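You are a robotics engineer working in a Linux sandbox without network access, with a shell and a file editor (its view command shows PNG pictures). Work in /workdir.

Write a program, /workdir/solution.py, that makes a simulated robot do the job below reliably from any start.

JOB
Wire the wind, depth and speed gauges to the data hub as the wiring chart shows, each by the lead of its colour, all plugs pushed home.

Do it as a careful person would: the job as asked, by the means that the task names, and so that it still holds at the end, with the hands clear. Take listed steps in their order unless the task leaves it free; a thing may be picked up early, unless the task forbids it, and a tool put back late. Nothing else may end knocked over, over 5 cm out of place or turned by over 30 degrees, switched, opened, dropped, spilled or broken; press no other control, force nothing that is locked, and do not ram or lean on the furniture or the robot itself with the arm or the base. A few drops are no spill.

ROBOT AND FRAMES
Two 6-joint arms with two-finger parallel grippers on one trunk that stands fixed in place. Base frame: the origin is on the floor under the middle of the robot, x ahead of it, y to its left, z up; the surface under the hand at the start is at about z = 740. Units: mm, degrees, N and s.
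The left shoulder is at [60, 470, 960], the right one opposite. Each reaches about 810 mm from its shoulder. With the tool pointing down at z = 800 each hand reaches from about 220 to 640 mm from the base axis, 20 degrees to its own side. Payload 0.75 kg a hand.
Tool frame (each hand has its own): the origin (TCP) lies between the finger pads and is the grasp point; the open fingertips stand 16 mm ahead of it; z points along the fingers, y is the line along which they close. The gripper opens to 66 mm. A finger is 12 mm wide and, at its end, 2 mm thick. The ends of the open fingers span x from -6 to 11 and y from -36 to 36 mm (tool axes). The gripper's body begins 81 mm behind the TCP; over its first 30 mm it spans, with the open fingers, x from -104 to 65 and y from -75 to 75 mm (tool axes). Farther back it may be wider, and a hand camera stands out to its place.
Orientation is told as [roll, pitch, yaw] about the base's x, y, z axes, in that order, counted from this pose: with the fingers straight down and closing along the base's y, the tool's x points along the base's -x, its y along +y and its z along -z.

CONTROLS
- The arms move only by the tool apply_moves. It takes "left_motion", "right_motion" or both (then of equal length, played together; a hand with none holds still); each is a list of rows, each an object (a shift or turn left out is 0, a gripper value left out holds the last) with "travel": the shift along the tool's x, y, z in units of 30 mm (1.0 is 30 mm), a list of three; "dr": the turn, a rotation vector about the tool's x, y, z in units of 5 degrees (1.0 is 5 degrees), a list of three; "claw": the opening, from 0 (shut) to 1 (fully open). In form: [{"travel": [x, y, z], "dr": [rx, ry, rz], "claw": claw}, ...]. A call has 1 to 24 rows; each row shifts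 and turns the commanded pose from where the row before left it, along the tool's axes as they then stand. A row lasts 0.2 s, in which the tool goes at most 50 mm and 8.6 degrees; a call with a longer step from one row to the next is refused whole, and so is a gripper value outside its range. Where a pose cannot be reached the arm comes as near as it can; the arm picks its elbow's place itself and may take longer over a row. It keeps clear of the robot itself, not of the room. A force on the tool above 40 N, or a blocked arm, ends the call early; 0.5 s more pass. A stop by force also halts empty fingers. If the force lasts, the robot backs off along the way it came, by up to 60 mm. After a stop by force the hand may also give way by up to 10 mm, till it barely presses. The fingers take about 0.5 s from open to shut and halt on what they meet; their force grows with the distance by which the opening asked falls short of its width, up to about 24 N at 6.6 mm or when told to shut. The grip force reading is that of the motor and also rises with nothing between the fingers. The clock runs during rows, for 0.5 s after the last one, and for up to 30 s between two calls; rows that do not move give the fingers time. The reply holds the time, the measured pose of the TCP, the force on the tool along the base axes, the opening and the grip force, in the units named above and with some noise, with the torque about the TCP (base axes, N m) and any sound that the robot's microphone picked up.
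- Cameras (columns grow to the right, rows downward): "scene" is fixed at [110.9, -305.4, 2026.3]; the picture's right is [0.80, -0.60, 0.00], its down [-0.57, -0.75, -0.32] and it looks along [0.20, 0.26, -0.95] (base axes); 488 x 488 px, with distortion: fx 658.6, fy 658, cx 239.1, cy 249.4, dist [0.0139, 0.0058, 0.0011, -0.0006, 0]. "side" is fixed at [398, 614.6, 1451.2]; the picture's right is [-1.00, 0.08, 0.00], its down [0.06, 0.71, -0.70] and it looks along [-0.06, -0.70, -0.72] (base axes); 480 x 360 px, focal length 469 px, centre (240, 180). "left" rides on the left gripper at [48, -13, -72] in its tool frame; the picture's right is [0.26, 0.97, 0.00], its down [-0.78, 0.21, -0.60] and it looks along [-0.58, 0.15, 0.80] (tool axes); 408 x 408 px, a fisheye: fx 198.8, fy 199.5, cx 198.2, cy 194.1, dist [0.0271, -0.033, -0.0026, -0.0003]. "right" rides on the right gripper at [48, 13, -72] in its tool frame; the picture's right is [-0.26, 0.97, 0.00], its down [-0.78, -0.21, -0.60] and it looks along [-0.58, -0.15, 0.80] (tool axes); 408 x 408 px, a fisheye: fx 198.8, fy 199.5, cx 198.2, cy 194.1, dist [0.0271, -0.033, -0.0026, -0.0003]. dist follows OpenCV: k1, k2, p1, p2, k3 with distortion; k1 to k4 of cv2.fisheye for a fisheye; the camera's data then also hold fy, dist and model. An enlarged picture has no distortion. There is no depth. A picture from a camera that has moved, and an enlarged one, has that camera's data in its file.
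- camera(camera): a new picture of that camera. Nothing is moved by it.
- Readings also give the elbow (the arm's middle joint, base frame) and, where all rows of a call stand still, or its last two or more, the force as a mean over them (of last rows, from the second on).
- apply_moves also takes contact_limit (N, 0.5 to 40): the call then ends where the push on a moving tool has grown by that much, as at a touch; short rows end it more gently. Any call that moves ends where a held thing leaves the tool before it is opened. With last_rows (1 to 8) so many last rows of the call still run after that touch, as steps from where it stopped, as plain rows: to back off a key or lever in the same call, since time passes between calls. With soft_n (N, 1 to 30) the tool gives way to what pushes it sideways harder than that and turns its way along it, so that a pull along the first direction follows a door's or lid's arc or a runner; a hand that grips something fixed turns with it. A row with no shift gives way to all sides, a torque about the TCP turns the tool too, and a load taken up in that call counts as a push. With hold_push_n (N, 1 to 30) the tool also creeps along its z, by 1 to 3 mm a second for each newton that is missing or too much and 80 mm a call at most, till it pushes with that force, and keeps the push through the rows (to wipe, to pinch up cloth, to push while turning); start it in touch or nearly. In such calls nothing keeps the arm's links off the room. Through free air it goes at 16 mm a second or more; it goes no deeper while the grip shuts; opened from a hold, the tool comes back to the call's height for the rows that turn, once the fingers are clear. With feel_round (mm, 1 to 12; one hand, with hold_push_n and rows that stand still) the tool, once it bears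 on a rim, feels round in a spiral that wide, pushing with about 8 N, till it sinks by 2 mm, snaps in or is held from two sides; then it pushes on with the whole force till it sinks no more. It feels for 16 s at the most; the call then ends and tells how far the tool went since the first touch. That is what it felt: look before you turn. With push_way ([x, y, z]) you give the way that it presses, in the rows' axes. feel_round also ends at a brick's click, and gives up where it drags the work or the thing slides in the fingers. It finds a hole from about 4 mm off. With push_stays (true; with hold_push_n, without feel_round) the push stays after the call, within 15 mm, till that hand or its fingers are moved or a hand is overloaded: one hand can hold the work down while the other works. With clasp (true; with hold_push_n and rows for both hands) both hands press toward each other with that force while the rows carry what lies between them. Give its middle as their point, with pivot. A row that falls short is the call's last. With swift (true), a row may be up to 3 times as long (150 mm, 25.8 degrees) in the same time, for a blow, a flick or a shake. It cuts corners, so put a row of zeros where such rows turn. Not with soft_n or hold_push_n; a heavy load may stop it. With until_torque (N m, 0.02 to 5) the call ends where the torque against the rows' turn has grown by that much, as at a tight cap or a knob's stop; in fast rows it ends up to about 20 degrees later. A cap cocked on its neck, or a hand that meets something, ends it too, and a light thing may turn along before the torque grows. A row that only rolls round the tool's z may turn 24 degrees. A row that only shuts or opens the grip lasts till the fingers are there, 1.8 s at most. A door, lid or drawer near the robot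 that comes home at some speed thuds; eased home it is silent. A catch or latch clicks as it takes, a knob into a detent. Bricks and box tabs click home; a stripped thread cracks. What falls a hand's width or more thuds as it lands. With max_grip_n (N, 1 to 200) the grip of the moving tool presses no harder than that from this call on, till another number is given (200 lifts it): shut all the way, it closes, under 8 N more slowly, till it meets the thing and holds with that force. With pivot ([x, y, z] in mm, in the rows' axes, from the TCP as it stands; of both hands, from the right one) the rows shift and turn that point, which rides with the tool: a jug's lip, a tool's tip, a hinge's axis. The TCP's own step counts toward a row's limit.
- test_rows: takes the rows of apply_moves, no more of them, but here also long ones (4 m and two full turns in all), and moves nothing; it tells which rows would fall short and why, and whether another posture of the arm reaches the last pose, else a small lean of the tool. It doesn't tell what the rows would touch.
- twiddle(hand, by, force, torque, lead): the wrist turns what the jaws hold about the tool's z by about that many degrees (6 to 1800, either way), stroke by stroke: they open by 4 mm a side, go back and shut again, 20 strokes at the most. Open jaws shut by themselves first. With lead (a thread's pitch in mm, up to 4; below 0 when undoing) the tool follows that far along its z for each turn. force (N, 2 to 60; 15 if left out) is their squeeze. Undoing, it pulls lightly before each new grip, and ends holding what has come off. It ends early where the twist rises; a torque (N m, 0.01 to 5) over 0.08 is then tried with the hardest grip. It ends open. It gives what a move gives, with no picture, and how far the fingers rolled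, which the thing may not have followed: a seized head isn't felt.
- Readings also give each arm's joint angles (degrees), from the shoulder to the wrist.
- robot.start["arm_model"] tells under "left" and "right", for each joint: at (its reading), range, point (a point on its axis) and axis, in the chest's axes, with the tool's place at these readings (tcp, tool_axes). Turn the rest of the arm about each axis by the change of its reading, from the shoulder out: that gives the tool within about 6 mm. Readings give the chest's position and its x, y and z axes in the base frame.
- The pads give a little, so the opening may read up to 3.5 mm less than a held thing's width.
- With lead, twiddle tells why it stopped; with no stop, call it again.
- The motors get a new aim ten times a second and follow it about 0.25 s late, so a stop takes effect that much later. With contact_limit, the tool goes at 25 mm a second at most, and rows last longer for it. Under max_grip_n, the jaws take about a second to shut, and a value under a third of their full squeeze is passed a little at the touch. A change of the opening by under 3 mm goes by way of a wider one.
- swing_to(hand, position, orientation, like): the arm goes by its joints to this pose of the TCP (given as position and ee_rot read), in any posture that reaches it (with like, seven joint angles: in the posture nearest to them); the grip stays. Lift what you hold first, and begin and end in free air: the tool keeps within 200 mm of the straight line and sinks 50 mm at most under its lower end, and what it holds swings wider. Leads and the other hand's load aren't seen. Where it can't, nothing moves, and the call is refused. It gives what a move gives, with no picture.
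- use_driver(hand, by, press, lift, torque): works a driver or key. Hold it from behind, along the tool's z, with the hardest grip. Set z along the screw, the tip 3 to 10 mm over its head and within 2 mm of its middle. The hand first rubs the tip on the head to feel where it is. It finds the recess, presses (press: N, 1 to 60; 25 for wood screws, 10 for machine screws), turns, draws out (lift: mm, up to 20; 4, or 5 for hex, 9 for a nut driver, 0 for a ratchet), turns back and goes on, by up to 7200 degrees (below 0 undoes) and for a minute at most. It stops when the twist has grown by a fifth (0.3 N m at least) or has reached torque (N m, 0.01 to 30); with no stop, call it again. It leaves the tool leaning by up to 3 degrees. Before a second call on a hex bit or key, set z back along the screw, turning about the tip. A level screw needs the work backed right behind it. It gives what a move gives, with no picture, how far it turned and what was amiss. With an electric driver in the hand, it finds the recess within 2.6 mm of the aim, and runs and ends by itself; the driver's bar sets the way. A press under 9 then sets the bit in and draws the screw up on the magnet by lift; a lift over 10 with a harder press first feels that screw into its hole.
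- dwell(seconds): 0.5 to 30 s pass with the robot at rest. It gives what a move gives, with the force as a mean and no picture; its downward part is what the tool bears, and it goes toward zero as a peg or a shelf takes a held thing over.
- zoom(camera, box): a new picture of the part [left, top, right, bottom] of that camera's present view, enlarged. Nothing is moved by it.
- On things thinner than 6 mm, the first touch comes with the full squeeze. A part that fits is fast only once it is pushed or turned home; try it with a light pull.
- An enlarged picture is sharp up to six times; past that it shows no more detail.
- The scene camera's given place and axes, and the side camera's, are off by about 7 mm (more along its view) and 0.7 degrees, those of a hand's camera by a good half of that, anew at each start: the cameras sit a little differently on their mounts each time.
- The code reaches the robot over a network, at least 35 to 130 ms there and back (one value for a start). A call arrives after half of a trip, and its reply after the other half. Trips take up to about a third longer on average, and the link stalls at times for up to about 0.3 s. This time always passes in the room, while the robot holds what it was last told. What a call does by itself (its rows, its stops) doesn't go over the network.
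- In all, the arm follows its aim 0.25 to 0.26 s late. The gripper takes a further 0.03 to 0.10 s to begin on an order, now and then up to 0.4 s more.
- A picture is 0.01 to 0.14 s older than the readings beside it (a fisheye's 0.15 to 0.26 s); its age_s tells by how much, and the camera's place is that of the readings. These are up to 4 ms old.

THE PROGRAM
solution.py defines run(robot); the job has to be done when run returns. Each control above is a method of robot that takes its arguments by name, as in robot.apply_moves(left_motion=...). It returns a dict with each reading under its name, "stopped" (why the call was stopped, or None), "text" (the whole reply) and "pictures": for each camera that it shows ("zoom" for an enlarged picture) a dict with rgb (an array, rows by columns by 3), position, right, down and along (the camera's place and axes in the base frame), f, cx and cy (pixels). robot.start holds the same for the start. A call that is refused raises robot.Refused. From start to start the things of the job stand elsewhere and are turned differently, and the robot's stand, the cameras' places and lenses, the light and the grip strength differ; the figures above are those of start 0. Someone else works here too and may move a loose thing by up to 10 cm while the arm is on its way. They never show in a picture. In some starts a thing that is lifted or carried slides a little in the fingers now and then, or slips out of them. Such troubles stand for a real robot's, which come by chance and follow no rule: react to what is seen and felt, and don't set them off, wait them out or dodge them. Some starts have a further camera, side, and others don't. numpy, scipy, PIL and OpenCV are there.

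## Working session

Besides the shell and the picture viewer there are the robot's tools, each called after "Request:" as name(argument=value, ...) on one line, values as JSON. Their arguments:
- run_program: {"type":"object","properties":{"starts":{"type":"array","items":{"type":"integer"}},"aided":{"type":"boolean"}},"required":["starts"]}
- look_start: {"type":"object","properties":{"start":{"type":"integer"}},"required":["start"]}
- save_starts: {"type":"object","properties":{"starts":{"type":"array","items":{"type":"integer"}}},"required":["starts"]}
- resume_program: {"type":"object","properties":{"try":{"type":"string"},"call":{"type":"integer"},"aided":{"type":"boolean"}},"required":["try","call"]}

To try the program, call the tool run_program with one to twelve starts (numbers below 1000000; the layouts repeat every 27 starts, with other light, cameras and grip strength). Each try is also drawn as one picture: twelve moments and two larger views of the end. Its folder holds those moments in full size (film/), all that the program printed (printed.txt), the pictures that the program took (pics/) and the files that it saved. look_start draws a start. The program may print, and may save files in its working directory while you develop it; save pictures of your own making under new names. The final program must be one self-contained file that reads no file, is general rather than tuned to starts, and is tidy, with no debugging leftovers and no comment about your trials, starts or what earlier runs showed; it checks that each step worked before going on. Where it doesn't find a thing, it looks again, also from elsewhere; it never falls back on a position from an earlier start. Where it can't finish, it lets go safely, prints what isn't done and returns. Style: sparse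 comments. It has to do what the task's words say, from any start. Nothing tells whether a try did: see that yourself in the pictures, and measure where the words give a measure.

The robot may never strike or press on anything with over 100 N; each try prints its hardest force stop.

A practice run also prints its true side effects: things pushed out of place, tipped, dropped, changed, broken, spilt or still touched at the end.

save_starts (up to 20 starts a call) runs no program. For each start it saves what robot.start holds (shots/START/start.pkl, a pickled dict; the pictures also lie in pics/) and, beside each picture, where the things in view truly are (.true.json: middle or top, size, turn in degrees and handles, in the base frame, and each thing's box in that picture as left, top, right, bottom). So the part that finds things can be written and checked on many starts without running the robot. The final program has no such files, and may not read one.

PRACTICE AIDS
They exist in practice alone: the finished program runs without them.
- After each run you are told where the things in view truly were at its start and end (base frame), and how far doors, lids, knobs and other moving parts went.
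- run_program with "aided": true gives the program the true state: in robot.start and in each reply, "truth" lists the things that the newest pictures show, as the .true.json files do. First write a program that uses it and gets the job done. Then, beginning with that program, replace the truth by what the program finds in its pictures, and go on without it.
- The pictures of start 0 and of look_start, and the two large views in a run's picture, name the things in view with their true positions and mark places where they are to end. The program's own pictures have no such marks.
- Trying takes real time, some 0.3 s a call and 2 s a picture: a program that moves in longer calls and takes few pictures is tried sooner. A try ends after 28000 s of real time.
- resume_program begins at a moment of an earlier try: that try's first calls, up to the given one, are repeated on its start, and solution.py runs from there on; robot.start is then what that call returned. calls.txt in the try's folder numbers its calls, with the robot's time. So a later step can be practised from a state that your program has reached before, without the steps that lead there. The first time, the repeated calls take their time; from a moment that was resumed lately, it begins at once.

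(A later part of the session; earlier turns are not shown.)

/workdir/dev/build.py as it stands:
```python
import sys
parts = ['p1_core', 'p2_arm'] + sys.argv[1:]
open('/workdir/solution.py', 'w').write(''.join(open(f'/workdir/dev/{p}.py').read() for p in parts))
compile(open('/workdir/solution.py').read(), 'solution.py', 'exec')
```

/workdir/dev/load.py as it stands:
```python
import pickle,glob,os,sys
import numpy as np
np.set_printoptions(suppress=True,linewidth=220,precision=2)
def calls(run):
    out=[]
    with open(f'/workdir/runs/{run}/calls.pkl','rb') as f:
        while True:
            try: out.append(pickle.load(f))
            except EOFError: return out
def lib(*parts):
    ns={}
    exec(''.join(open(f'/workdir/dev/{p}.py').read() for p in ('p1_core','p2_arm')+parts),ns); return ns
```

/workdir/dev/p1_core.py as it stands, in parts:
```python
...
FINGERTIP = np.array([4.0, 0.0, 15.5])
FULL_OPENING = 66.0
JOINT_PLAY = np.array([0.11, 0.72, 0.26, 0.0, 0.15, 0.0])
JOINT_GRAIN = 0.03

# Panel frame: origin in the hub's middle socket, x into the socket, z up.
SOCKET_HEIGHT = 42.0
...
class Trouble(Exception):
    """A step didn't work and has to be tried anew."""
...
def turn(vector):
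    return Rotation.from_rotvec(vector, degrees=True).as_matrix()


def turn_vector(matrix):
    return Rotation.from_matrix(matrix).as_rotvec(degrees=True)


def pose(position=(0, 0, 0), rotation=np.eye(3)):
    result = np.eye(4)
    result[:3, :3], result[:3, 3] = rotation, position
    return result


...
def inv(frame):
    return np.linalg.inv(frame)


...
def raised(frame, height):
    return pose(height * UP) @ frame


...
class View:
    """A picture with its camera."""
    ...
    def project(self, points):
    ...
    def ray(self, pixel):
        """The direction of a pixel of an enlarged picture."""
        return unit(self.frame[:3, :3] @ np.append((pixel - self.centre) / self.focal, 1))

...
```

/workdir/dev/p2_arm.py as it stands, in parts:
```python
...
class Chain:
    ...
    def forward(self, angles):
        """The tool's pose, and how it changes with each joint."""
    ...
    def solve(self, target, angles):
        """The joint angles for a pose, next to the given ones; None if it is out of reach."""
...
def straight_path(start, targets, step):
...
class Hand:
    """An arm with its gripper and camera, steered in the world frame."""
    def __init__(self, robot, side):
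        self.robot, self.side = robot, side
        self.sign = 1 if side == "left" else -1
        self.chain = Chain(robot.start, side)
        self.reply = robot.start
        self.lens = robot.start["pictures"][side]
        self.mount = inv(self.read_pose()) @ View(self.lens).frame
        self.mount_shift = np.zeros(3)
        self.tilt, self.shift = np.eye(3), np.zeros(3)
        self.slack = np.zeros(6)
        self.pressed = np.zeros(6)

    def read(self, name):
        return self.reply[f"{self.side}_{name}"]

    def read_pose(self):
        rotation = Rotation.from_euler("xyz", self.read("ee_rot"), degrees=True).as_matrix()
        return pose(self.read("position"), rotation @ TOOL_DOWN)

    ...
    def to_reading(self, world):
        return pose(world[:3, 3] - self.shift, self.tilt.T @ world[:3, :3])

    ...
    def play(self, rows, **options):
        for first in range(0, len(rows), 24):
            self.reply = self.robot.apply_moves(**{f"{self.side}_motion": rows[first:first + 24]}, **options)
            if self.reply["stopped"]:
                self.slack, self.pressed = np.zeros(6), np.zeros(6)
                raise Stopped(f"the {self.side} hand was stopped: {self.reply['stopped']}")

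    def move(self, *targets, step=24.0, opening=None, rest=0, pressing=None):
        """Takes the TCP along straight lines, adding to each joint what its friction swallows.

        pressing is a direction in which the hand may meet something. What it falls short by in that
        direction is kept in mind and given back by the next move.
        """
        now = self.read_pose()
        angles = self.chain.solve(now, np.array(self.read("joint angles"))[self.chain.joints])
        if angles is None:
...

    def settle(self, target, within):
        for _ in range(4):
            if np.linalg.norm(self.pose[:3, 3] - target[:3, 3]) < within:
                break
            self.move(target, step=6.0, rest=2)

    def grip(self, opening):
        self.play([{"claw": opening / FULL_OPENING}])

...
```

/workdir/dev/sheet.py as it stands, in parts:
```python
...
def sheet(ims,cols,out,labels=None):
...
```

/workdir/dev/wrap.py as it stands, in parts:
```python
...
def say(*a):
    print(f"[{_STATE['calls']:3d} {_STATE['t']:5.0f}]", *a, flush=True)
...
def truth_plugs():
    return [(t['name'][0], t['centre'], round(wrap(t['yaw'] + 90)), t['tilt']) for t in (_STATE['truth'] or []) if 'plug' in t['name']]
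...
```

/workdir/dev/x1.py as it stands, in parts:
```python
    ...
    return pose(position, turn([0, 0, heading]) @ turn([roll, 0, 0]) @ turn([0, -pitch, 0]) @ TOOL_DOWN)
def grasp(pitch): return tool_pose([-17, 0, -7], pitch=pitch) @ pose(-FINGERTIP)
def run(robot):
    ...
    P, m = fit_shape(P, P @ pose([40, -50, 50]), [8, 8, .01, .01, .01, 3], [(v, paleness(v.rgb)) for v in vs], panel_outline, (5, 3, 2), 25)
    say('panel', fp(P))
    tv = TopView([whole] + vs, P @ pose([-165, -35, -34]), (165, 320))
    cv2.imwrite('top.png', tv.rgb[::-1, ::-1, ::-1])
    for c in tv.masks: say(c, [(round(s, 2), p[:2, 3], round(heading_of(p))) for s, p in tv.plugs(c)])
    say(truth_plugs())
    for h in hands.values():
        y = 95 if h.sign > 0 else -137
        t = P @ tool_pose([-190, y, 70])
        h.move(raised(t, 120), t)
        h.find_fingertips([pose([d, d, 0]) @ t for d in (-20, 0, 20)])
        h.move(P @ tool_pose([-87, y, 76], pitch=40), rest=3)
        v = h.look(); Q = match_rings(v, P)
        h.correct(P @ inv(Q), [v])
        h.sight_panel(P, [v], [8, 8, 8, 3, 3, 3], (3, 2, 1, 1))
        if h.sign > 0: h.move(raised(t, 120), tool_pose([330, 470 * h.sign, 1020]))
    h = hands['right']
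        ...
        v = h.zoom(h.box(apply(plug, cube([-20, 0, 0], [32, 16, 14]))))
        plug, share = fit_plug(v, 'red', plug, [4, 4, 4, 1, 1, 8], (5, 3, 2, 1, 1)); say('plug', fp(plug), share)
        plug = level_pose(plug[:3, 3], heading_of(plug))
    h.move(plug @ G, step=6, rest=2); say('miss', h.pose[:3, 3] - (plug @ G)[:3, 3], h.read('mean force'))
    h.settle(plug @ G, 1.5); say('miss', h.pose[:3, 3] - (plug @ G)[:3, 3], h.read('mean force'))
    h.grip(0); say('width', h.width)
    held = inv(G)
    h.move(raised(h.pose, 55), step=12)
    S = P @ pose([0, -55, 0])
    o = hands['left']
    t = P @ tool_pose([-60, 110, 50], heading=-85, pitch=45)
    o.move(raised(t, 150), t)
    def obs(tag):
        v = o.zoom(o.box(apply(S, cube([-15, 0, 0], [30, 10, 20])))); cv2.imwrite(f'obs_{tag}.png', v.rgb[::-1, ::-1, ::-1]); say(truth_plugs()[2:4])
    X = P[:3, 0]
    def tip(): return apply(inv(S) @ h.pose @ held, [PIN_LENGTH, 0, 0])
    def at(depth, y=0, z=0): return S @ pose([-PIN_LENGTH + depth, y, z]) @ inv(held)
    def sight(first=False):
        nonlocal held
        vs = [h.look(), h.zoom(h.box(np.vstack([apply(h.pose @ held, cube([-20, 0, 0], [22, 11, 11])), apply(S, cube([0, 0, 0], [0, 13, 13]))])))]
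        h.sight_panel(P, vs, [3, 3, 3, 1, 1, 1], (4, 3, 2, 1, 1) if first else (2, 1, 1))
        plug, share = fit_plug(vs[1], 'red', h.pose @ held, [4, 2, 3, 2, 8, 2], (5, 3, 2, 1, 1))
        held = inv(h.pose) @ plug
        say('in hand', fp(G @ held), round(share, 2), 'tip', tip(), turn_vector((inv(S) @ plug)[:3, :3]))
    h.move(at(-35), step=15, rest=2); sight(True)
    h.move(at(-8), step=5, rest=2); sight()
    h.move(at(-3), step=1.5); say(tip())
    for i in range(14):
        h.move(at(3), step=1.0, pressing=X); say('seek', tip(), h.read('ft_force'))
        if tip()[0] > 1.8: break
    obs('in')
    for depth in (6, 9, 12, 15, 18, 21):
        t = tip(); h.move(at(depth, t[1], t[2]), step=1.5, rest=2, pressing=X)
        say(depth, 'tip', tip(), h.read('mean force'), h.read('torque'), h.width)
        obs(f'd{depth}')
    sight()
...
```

```bash
cd /workdir && cat > tmp/t4.py <<'EOF'
import sys; sys.path.insert(0,'dev')
from load import *; globals().update(lib()); from sheet import sheet
C=calls('010_start0'); st=pickle.load(open('shots/0/start.pkl','rb'))
class Rb: start=st
h=Hand(Rb,'right'); cmd=h.read_pose(); pq=None;pc=None;t=0
for i,(n,kw,r) in enumerate(C):
    if n=='apply_moves' and 'right_motion' in kw:
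        for row in kw['right_motion']: cmd=cmd@pose(np.array(row.get('travel',[0,0,0]))*30,turn(np.array(row.get('dr',[0,0,0]))*5.))
        h.reply=r; q=np.array(r['right_joint angles'])[h.chain.joints]; q=h.chain.solve(h.read_pose(),q); c=h.chain.solve(cmd,q)
        if 36<i and c is not None: print(i+1,'q',q.round(1),'lag',c-q,'cart',h.read_pose()[:3,3]-cmd[:3,3],r.get('right_mean force',r['right_ft_force']),r['right_torque'])
z=[r['pictures']['zoom']['rgb'][::-1,::-1,::-1] for n,kw,r in C[:24] if n=='zoom' and kw['camera']!='scene']
ims=[z[0],np.max(z[:3],0),z[3],np.max(z[3:],0)]+[cv2.imread(f'runs/010_start0/obs_{t}.png') for t in ('in','d9','d12','d15')]
sheet(ims,4,'tmp/a.png')
EOF
python3 tmp/t4.py
```

```text
38 q [ 51.9  61.9  42.1 -17.8  62.4  63.4] lag [-0.21  0.22 -0.21 -0.12 -0.04  0.04] cart [-2.24  1.47  1.1 ] [-10.25, -12.65, 1.55] [0.1, -0.16, 0.05]
41 q [ 51.3  63.3  39.4 -17.4  63.5  62.2] lag [-0.21 -0.01  0.16 -0.06 -0.17  0.18] cart [-1.73  1.73  0.64] [-11.8, -13.3, 1.1] [0.06, -0.18, 0.07]
42 q [ 51.   64.2  37.4 -17.2  64.4  61.6] lag [-0.38  0.31 -0.53  0.13  0.09 -0.12] cart [-3.41  1.92  0.48] [-11.9, -13.3, 2.0] [0.08, -0.15, 0.06]
43 q [ 51.   64.3  37.4 -17.2  64.4  61.6] lag [-0.4   0.17 -0.29  0.21 -0.04 -0.12] cart [-3.3   2.08  0.32] [-10.5, -12.7, 1.7] [0.11, -0.11, 0.09]
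44 q [ 51.   64.2  37.5 -17.2  64.2  61.7] lag [-0.43  0.14 -0.27  0.28 -0.02 -0.24] cart [-3.3   2.23  0.15] [-10.7, -12.2, 1.0] [0.11, -0.16, 0.09]
45 q [ 50.9  64.2  37.5 -17.2  64.3  61.7] lag [-0.45  0.07 -0.18  0.34 -0.02 -0.34] cart [-3.18  2.39 -0.01] [-8.6, -10.9, 2.3] [0.0, -0.07, 0.02]
46 q [ 50.8  64.3  37.3 -16.7  64.3  61.3] lag [-0.35 -0.05  0.05 -0.06 -0.01 -0.03] cart [-2.97  2.84 -0.37] [-1.0, 0.0, 5.1] [-0.2, -0.06, -0.08]
47 q [ 50.8  64.8  36.1 -16.6  65.4  61.2] lag [-0.26 -0.59  1.3  -0.62 -1.05  0.27] cart [-3.12  3.07 -0.13] [-11.7, -12.6, 2.0] [0.24, -0.01, 0.08]
48 q [ 50.9  63.8  38.2 -16.9  63.7  61.5] lag [-0.15 -1.64  1.05 -0.83 -0.68  0.38] cart [ -4.53   0.51 -13.37] [6.2, 9.3, -3.0] [0.14, 0.01, 0.0]
49 q [ 51.1  63.9  38.  -17.7  64.2  62.1] lag [-0.35 -0.01  0.08 -0.2  -0.35 -0.09] cart [-3.7   2.29 -0.07] [-10.7, -12.8, 0.8] [0.19, -0.07, 0.01]
50 q [ 51.1  64.   37.9 -17.5  64.1  61.8] lag [-0.43 -0.1   0.19  0.13 -0.4  -0.17] cart [-3.47  2.35 -0.13] [-9.3, -11.1, 1.2] [0.09, -0.08, 0.03]
51 q [ 50.9  64.2  37.4 -16.7  64.4  61.6] lag [-0.32 -0.27  0.63 -0.31 -0.67 -0.09] cart [-3.34  2.61  0.01] [-11.6, -13.4, 0.2] [0.11, -0.15, 0.05]
52 q [ 50.9  64.2  37.4 -16.9  64.3  61.7] lag [-0.19 -0.44  1.04 -0.57 -0.81 -0.07] cart [-2.37  2.61  0.15] [0.3, 0.7, 2.7] [-0.08, 0.17, -0.07]
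53 q [ 50.9  64.3  37.4 -17.2  64.1  61.7] lag [-0.2  -0.5   1.07 -0.46 -0.62 -0.18] cart [-1.86  2.97 -0.12] [-0.6, -1.2, 3.4] [0.12, -0.11, -0.01]
55 q [ 50.9  64.9  36.  -17.2  65.2  61.2] lag [-0.48 -0.13  0.35 -0.13 -0.61 -0.46] cart [-4.63  3.08 -0.01] [-13.4, -14.53, 2.18] [0.07, -0.16, 0.0]
57 q [ 50.7  65.6  34.7 -16.9  65.6  61. ] lag [-0.51 -0.33  0.7  -0.12 -0.89 -0.53] cart [-4.8   3.24 -0.25] [-4.34, -2.49, 3.95] [-0.19, 0.05, -0.14]
59 q [ 50.6  66.2  33.5 -16.5  66.4  60.5] lag [-0.67 -0.28  0.61 -0.3  -1.21 -0.6 ] cart [-7.24  3.67 -0.74] [-17.33, -17.98, 4.14] [0.02, -0.15, -0.04]
61 q [ 50.5  66.5  32.9 -16.6  66.7  60.5] lag [-0.78 -0.27  0.65 -0.4  -1.58 -0.73] cart [-8.99  3.85 -0.81] [-19.46, -19.78, 5.93] [0.0, -0.16, -0.11]
```

View /workdir/tmp/a.png

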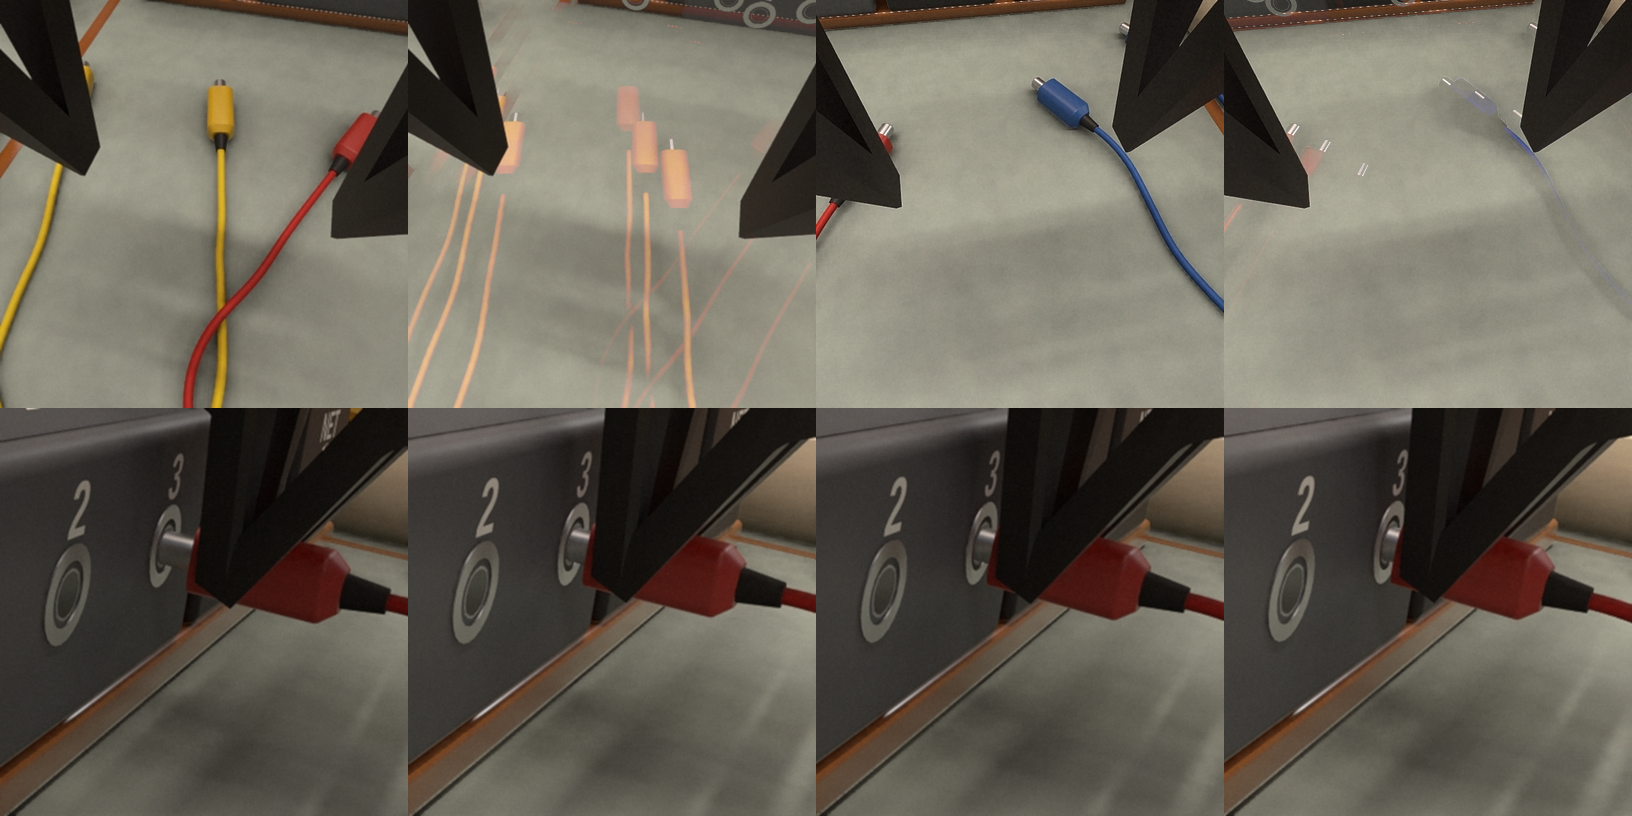

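```bash
cd /workdir && cat > tmp/t9.py <<'EOF'
import sys; sys.path.insert(0,'dev')
from load import *; globals().update(lib()); from sheet import sheet
C=calls('010_start0'); st=pickle.load(open('shots/0/start.pkl','rb'))
class Rb: start=st
ims=[]
for side in ('left','right'):
    h=Hand(Rb,side); print(h.mount)
    Z=[r['pictures']['zoom'] for n,kw,r in C[:24] if n=='zoom' and kw['camera']==side]
    view=View(Z[0]); view.frame=h.mount
    brightness=np.max([cv2.GaussianBlur(z['rgb'].max(2),(0,0),1.0) for z in Z],0)
    across=np.array([0,33,0])
    labels = cv2.connectedComponents(np.uint8(brightness < 0.6 * np.percentile(brightness, 70)))[1]
    rays = []; im=cv2.cvtColor(brightness,cv2.COLOR_GRAY2BGR)
    for sd in (across, -across):
        root, end = view.project(FINGERTIP + sd + [[0, 0, -22] + 0.25 * sd, [0, 0, 0]])
        pixels = np.argwhere(labels > 0)[:, ::-1]
        column, row = pixels[np.linalg.norm(pixels - root, axis=1).argmin()]
        pixels = np.argwhere(labels == labels[row, column])[:, ::-1]
        p=pixels[(pixels @ (end - root)).argmax()]; rays.append(view.ray(p))
        for q,c in ((root,(255,0,0)),(end,(0,255,0)),(p,(0,0,255))): cv2.circle(im,tuple(int(a) for a in q),2,c,-1)
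    depths = np.linalg.lstsq(np.stack([rays[0], -rays[1]], 1), 2 * across, rcond=None)[0]
    print(view.eye + depths[:, None] * rays); ims.append(cv2.resize(im[::-1,::-1],None,fx=2,fy=2))
sheet(ims,2,'tmp/a.png')
EOF
python3 tmp/t9.py
```

```text
[[  0.26  -0.77  -0.58  48.87]
 [  0.97   0.21   0.15 -13.1 ]
 [  0.    -0.6    0.8  -71.04]
 [  0.     0.     0.     1.  ]]
[[ 10.58  30.88  14.33]
 [ 10.66 -35.12  14.37]]
[[ -0.26  -0.77  -0.58  49.39]
 [  0.97  -0.21  -0.15  11.57]
 [ -0.    -0.6    0.8  -72.23]
 [  0.     0.     0.     1.  ]]
[[ 78.78  30.87 -94.84]
 [ 54.7   16.48 -82.08]]
```

View /workdir/tmp/a.png

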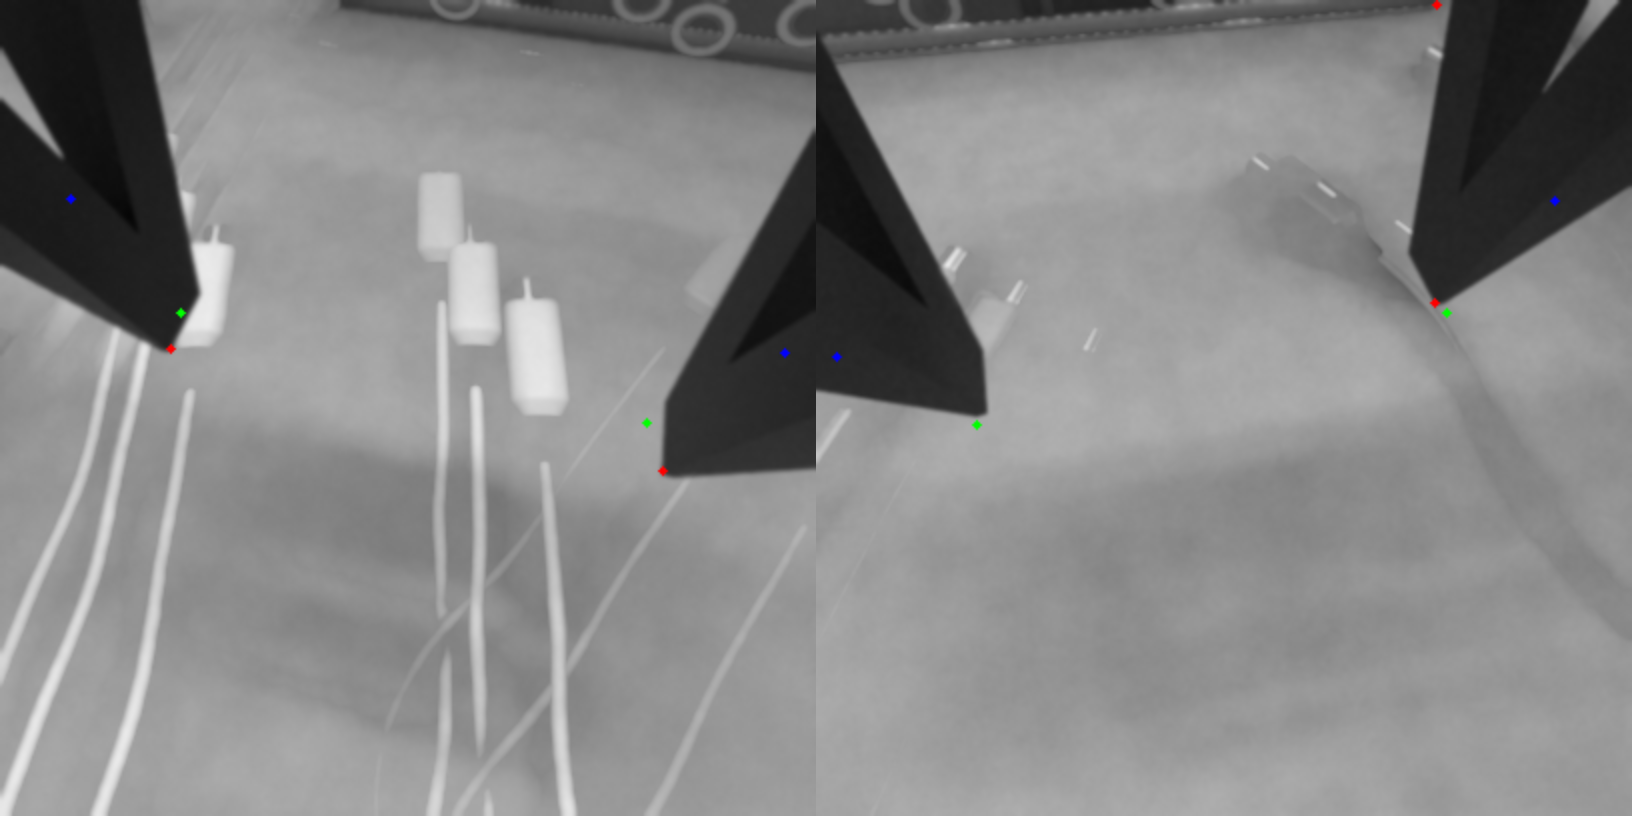

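```bash
cd /workdir && python3 - <<'EOF'
s=open('dev/p2_arm.py').read()
a=s.index('        labels = cv2.connectedComponents(np.uint8(brightness'); b=s.index('        depths = np.linalg.lstsq')
s=s[:a]+'''        pixels = np.argwhere(brightness < 0.6 * np.percentile(brightness, 70))[:, ::-1]
        rays = []
        for side in (across, -across):
            root, end = view.project(FINGERTIP + side + [[0, 0, -22] + 0.25 * side, [0, 0, 0]])
            near = pixels[np.linalg.norm(pixels - end, axis=1) < np.linalg.norm(root - end)]
            if not len(near):
                return False
            rays.append(view.ray(near[(near @ (end - root)).argmax()]))
'''+s[b:]
a=s.index('    def move('); b=s.index('    def settle')
s=s[:a]+'''    def move(self, *targets, step=24.0, opening=None, rest=0, way=None, force=0.0):
        """Takes the TCP along straight lines, adding to each joint what its friction swallows.

        way is a direction in which the hand may meet something, and force a further push in it.
        The joints' aims then stay ahead of the hand, and the next move takes that back.
        """
        now = self.read_pose()
        angles = self.chain.solve(now, np.array(self.read("joint angles"))[self.chain.joints])
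        if angles is None:
            raise Trouble(f"the {self.side} arm is at the end of its reach")
        aim = self.chain.forward(angles + self.slack + self.ahead)[0]
        slopes = self.chain.forward(angles)[1]
        ahead = np.zeros(6) if way is None else force * way @ slopes[:3] / JOINT_STIFFNESS
        places = list(straight_path(now, [self.to_reading(target) for target in targets], step))
        slack, rows = self.slack, []
        for count, place in enumerate(places, 1):
            wanted = self.chain.solve(place, angles)
            if wanted is None:
                raise Trouble(f"the way is out of the {self.side} arm's reach")
            moving = np.abs(wanted - angles) > JOINT_GRAIN
            slack = np.where(moving, np.sign(wanted - angles) * JOINT_PLAY, slack)
            angles = np.where(moving, wanted, angles)
            lead = self.ahead + (ahead - self.ahead) * count / len(places)
            for goal in straight_path(aim, [self.chain.forward(angles + slack + lead)[0]], 45.0):
                change = inv(aim) @ goal
                rows.append({"travel": (change[:3, 3] / 30).tolist(), "dr": (turn_vector(change[:3, :3]) / 5).tolist()})
                aim = goal
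        if opening is not None:
            rows[0]["claw"] = opening / FULL_OPENING
        self.slack, self.ahead = slack, ahead
        self.play(rows + [{"travel": [0, 0, 0]}] * rest)
        if way is not None:
            short = (targets[-1][:3, 3] - self.pose[:3, 3]) @ way
            self.ahead = ahead + np.linalg.solve(slopes, np.append(short * way, np.zeros(3)))

'''+s[b:]
s=s.replace('self.pressed','self.ahead')
open('dev/p2_arm.py','w').write(s)
s=open('dev/p1_core.py').read()
s=s.replace("JOINT_GRAIN = 0.03\n","JOINT_GRAIN = 0.03\nJOINT_STIFFNESS = np.array([36.0, 80.0, 70.0, 27.0, 40.0, 15.0])\n")
open('dev/p1_core.py','w').write(s)
s=open('dev/x1.py').read()
s=s.replace("[-17, 0, -7]","[-19, 0, -7]").replace("[-190, y, 70]","[-220, y, 70]").replace("S = P @ pose([0, -55, 0])","S = P @ pose([0, -55, 0], turn([15, 0, 0]))")
s=s[:s.index("    for i in range(14)")]+'''    def enter():
        for i in range(14):
            h.move(at(4), step=1.0, way=X); say('seek', tip(), h.read('ft_force'))
            if tip()[0] > 1.8: break
    def push(forces, depth=10):
        for f in forces:
            t = tip(); h.move(at(depth, t[1], t[2]), step=1.0, rest=2, way=X, force=f)
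            say(f, 'tip', tip(), h.read('mean force'), h.read('torque'), h.width)
            obs(f'f{f}')
            if tip()[0] < 0: break
    enter(); obs('in')
    push((0, 3, 6, 9, 12, 15, 18)); sight()
    d = tip()[0]
    push((10, 1, -2, -4, -6, -8, -10, -12, -15, -18), d)
    obs('pulled'); sight()
    if tip()[0] < 5:
      for y, z in ((2.5, 0), (0, -2.5)):
        h.move(at(-8), step=3); h.move(at(-3, y, z), step=1.5); h.settle(at(-3, y, z), 1.2); say('before feel', tip())
        way = (h.read_pose()[:3, :3].T @ X).tolist()
        try: h.play([{'travel': [0, 0, 0]}] * 5, hold_push_n=12, feel_round=5, push_way=way)
        except Stopped: pass
        say('felt', tip(), h.read('ft_force')); print([l for l in h.reply['text'].split('\\n') if not l.startswith(('left', 'right', 'chest'))])
        obs(f'feel{y}{z}')
        if tip()[0] > 5: break
    h.move(h.pose, rest=2); say('tip', tip(), h.read('mean force'))
    h.grip(26); obs('open')
    h.move(raised(h.pose, 70), step=10, rest=2); obs('end')
'''
s=s.replace("say(truth_plugs()[2:4])","print('            ', truth_plugs()[3])")
open('dev/x1.py','w').write(s)
EOF
python3 dev/build.py wrap x1
```

```text
(no output)
```

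Request:
run_program(starts=[0], aided=true)

```text
start 0: the program ran to its end; ended at 96 s after 87 calls; force stops 0; side effects: none; picture: runs/011_start0/film.png
truly, at the start (base frame, mm): yellow lead middle [297.0, 165.0, 744.0]; yellow plug middle [406.0, 237.0, 748.0], turned -74.0 degrees; yellow plug middle [409.0, 141.0, 748.0], turned -77.0 degrees; red lead middle [295.0, 62.0, 744.0]; red plug middle [407.0, 59.0, 748.0], turned -118.0 degrees; red plug middle [386.0, -33.0, 748.0], turned -118.0 degrees; blue lead middle [332.0, -235.0, 743.0]; blue plug middle [412.0, -157.0, 748.0], turned -58.0 degrees; blue plug middle [462.0, -238.0, 748.0], turned -58.0 degrees; scrap tray middle [320.0, 335.0, 752.0], turned -90.0 degrees; new filter element middle [500.0, 328.0, 776.0], turned -90.0 degrees; red t-shirt middle [365.0, -409.0, 767.0], its own corners (two of the hem, then the upper outer ends) [[393.0, -422.0, 746.0], [404.0, -399.0, 746.0], [354.0, -317.0, 745.0], [458.0, -485.0, 745.0]], the middle of its top edge [351.0, -453.0, 745.0], 25% lying open; washing basket middle [488.0, -398.0, 765.0], turned -90.0 degrees; yellow t-shirt middle [593.0, -392.0, 778.0], its own corners (two of the hem, then the upper outer ends) [[610.0, -370.0, 745.0], [602.0, -421.0, 746.0], [630.0, -474.0, 745.0], [543.0, -344.0, 745.0]], the middle of its top edge [596.0, -421.0, 811.0], 18% lying open
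truly, at the end (base frame, mm): yellow lead middle [313.0, 141.0, 745.0]; yellow plug middle [405.0, 237.0, 748.0], turned -67.0 degrees; yellow plug middle [423.0, 146.0, 748.0], turned -58.0 degrees; red lead middle [368.0, 39.0, 754.0]; red plug middle [443.0, 69.0, 748.0], turned -112.0 degrees; red plug middle [508.0, -2.0, 782.0], turned -90.0 degrees; blue lead middle [332.0, -235.0, 743.0]; blue plug middle [412.0, -157.0, 748.0], turned -58.0 degrees; blue plug middle [462.0, -238.0, 748.0], turned -58.0 degrees; new filter element middle [500.0, 328.0, 776.0], turned -90.0 degrees; wiring chart middle [728.0, 18.0, 873.0], turned -88.0 degrees; scrap tray middle [320.0, 335.0, 752.0], turned -90.0 degrees; tee bolt middle [419.0, 557.0, 807.0], turned -140.0 degrees; yellow t-shirt middle [593.0, -392.0, 778.0], its own corners (two of the hem, then the upper outer ends) [[610.0, -370.0, 745.0], [602.0, -421.0, 746.0], [630.0, -474.0, 745.0], [543.0, -344.0, 745.0]], the middle of its top edge [596.0, -421.0, 811.0], 18% lying open; leaflet middle [714.0, 490.0, 873.0], turned -90.0 degrees; washing basket middle [488.0, -398.0, 765.0], turned -90.0 degrees
         ('r', [504.0, -2.0, 782.0], -1, 90)
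[ 50    73] 9 tip [ 7.2  0.5 -0.6] [-20.48, -15.18, 3.95] [0.26, 0.06, -0.11] 14.9
             ('r', [504.0, -2.0, 782.0], -1, 90)
[ 52    75]    SOUND heard: snap
[ 52    75] 12 tip [11.2  0.5 -0.5] [-11.97, -5.09, 0.87] [-0.09, 0.29, -0.1] 14.9
             ('r', [508.0, -2.0, 782.0], -1, 91)
[ 54    76] 15 tip [11.1  0.7 -0.6] [-17.77, -10.11, -1.22] [0.1, -0.05, 0.11] 14.9
             ('r', [508.0, -2.0, 782.0], 0, 90)
[ 56    78] 18 tip [11.2  0.3 -0. ] [-6.45, 3.45, -8.88] [0.24, 0.25, 0.09] 14.9
             ('r', [508.0, -2.0, 782.0], -1, 90)
[ 59    78] sight_panel right [100 100   6 100  32  95] shift [-3.9  1.6 -2.1] tilt [-3.  -2.   4.4]
[ 59    78] in hand [-2.1  0.3  2.2] r[ 0.7 -2.8  0.6] 0.77 tip [11.1  0.1  0.7] [-0.6 -0.9 -0.4]
[ 60    79] 10 tip [11.2  0.4  0.5] [-2.63, 4.16, -3.3] [0.12, -0.18, 0.05] 14.9
             ('r', [508.0, -2.0, 782.0], 0, 89)
[ 62    80] 1 tip [10.6  0.6  0.4] [-0.79, 0.01, -5.61] [0.1, -0.11, 0.07] 14.9
             ('r', [508.0, -3.0, 782.0], 0, 89)
[ 64    82] -2 tip [10.7  0.5  0.3] [-3.06, -4.96, 2.81] [-0.08, -0.16, -0.02] 14.9
             ('r', [508.0, -2.0, 782.0], 0, 89)
[ 66    83] -4 tip [10.8  0.6  0.1] [3.02, 1.84, 6.61] [-0.18, -0.01, -0.12] 14.9
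             ('r', [508.0, -2.0, 782.0], 0, 89)
[ 68    84] -6 tip [10.6  0.6  0.2] [-0.98, -3.85, 3.19] [0.12, -0.24, 0.04] 14.9
             ('r', [508.0, -3.0, 782.0], 0, 89)
[ 70    85] -8 tip [10.6  0.8  0.1] [-0.45, -5.36, 3.63] [-0.07, -0.19, -0.03] 14.9
             ('r', [508.0, -3.0, 782.0], 0, 89)
[ 72    86] -10 tip [10.7  0.7 -0. ] [6.65, 2.08, 5.17] [-0.17, 0.02, -0.1] 14.9
             ('r', [508.0, -2.0, 782.0], -1, 89)
[ 74    88] -12 tip [10.6  0.8 -0. ] [5.0, -1.38, 4.87] [0.03, -0.35, -0.02] 14.9
             ('r', [508.0, -3.0, 782.0], 0, 90)
[ 76    89] -15 tip [10.5  0.7  0. ] [10.07, 2.42, 4.14] [-0.12, 0.0, -0.1] 14.9
             ('r', [508.0, -2.0, 782.0], 0, 90)
[ 78    90] -18 tip [10.2  0.8 -0. ] [7.24, -3.12, 4.82] [0.02, -0.42, 0.04] 14.9
             ('r', [508.0, -2.0, 782.0], 0, 90)
             ('r', [508.0, -2.0, 782.0], 0, 90)
[ 82    90] sight_panel right [100 100   7  96  31  96] shift [-3.8  1.1 -2.1] tilt [-2.9 -2.   4.3]
[ 82    90] in hand [-1.7  0.1  2.7] r[ 0.3 -3.5  0.5] 0.75 tip [10.7  0.1  0.6] [-0.5 -0.7  0. ]
[ 83    92] tip [11.2  0.1  0.6] [-2.33, -1.58, 4.07]
             ('r', [508.0, -2.0, 782.0], 0, 90)
             ('r', [508.0, -2.0, 782.0], 0, 90)
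```

```bash
cd /workdir/runs/011_start0 && cat printed.txt | cut -c1-360 | tail -n +6
```

```text
[ 12    18] find_fingertips left True [-6.9  2.   1.6]
[ 14    21] sight_panel left [ 95  96 100  95  92   0] shift [-2.5 -6.8 -1.7] tilt [ 0.   0.1 -1. ]
[ 22    36] find_fingertips right True [ 3.   0.5 -2.7]
[ 24    39] sight_panel right [95 93 98 95 98 95] shift [-2.7  4.7  0.1] tilt [-3.4 -1.4  4.4]
[ 26    42] [(0.81, array([400.1, -45.6]), -30)]
[ 27    42] plug [400.4 -44.8 747. ] r[ -0.2  -0.1 -28.4] 1.0
[ 29    44] plug [400.4 -44.6 747.5] r[ -0.3  -0.4 -28.5] 1.0
[ 30    46] miss [ 1.1  0.6 -0.1] [-4.68, -8.59, 3.16]
[ 30    46] miss [ 1.1  0.6 -0.1] [-4.68, -8.59, 3.16]
[ 31    47] width 15.1
[ 37    58] sight_panel right [100  59  78 100   0  65] shift [-4.6  3.  -1.8] tilt [-2.8 -2.1  4.8]
[ 37    58] in hand [-1.8  0.   1.9] r[ 0.7 -1.8  1.2] 0.87 tip [-37.5  -0.7   5.4] [ 2.  -2.5  1.1]
[ 40    60] sight_panel right [100  98  68 100   0  95] shift [-4.1  1.7 -1.8] tilt [-2.8 -2.   4.5]
[ 40    60] in hand [-1.8  0.1  1.5] r[ 1.  -1.8  1.1] 0.86 tip [-10.2  -0.8  -3. ] [-0.3  0.4 -0. ]
[ 41    62] [-2.5 -1.  -0.6]
[ 42    64] seek [ 2.   0.4 -0.4] [-11.6, -11.6, 3.5]
             ('r', [500.0, -2.0, 782.0], 0, 90)
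[ 44    67] 0 tip [ 5.1  0.4 -0.7] [-14.46, -14.34, 4.93] [0.03, -0.21, -0.07] 15.1
             ('r', [502.0, -2.0, 782.0], -1, 90)
[ 46    69] 3 tip [ 6.   0.6 -0.6] [-16.46, -14.33, 4.84] [0.08, -0.12, -0.08] 14.9
             ('r', [503.0, -2.0, 782.0], -1, 90)
[ 48    71] 6 tip [ 6.8  0.5 -0.7] [-14.41, -10.71, 4.65] [-0.04, 0.09, -0.19] 14.9
             ('r', [504.0, -2.0, 782.0], -1, 90)
[ 50    73] 9 tip [ 7.2  0.5 -0.6] [-20.48, -15.18, 3.95] [0.26, 0.06, -0.11] 14.9
             ('r', [504.0, -2.0, 782.0], -1, 90)
[ 52    75]    SOUND heard: snap
[ 52    75] 12 tip [11.2  0.5 -0.5] [-11.97, -5.09, 0.87] [-0.09, 0.29, -0.1] 14.9
             ('r', [508.0, -2.0, 782.0], -1, 91)
[ 54    76] 15 tip [11.1  0.7 -0.6] [-17.77, -10.11, -1.22] [0.1, -0.05, 0.11] 14.9
             ('r', [508.0, -2.0, 782.0], 0, 90)
[ 56    78] 18 tip [11.2  0.3 -0. ] [-6.45, 3.45, -8.88] [0.24, 0.25, 0.09] 14.9
             ('r', [508.0, -2.0, 782.0], -1, 90)
[ 59    78] sight_panel right [100 100   6 100  32  95] shift [-3.9  1.6 -2.1] tilt [-3.  -2.   4.4]
[ 59    78] in hand [-2.1  0.3  2.2] r[ 0.7 -2.8  0.6] 0.77 tip [11.1  0.1  0.7] [-0.6 -0.9 -0.4]
[ 60    79] 10 tip [11.2  0.4  0.5] [-2.63, 4.16, -3.3] [0.12, -0.18, 0.05] 14.9
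             ('r', [508.0, -2.0, 782.0], 0, 89)
[ 62    80] 1 tip [10.6  0.6  0.4] [-0.79, 0.01, -5.61] [0.1, -0.11, 0.07] 14.9
             ('r', [508.0, -3.0, 782.0], 0, 89)
[ 64    82] -2 tip [10.7  0.5  0.3] [-3.06, -4.96, 2.81] [-0.08, -0.16, -0.02] 14.9
             ('r', [508.0, -2.0, 782.0], 0, 89)
[ 66    83] -4 tip [10.8  0.6  0.1] [3.02, 1.84, 6.61] [-0.18, -0.01, -0.12] 14.9
             ('r', [508.0, -2.0, 782.0], 0, 89)
[ 68    84] -6 tip [10.6  0.6  0.2] [-0.98, -3.85, 3.19] [0.12, -0.24, 0.04] 14.9
             ('r', [508.0, -3.0, 782.0], 0, 89)
[ 70    85] -8 tip [10.6  0.8  0.1] [-0.45, -5.36, 3.63] [-0.07, -0.19, -0.03] 14.9
             ('r', [508.0, -3.0, 782.0], 0, 89)
[ 72    86] -10 tip [10.7  0.7 -0. ] [6.65, 2.08, 5.17] [-0.17, 0.02, -0.1] 14.9
             ('r', [508.0, -2.0, 782.0], -1, 89)
[ 74    88] -12 tip [10.6  0.8 -0. ] [5.0, -1.38, 4.87] [0.03, -0.35, -0.02] 14.9
             ('r', [508.0, -3.0, 782.0], 0, 90)
[ 76    89] -15 tip [10.5  0.7  0. ] [10.07, 2.42, 4.14] [-0.12, 0.0, -0.1] 14.9
             ('r', [508.0, -2.0, 782.0], 0, 90)
[ 78    90] -18 tip [10.2  0.8 -0. ] [7.24, -3.12, 4.82] [0.02, -0.42, 0.04] 14.9
             ('r', [508.0, -2.0, 782.0], 0, 90)
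             ('r', [508.0, -2.0, 782.0], 0, 90)
[ 82    90] sight_panel right [100 100   7  96  31  96] shift [-3.8  1.1 -2.1] tilt [-2.9 -2.   4.3]
[ 82    90] in hand [-1.7  0.1  2.7] r[ 0.3 -3.5  0.5] 0.75 tip [10.7  0.1  0.6] [-0.5 -0.7  0. ]
[ 83    92] tip [11.2  0.1  0.6] [-2.33, -1.58, 4.07]
             ('r', [508.0, -2.0, 782.0], 0, 90)
             ('r', [508.0, -2.0, 782.0], 0, 90)
```

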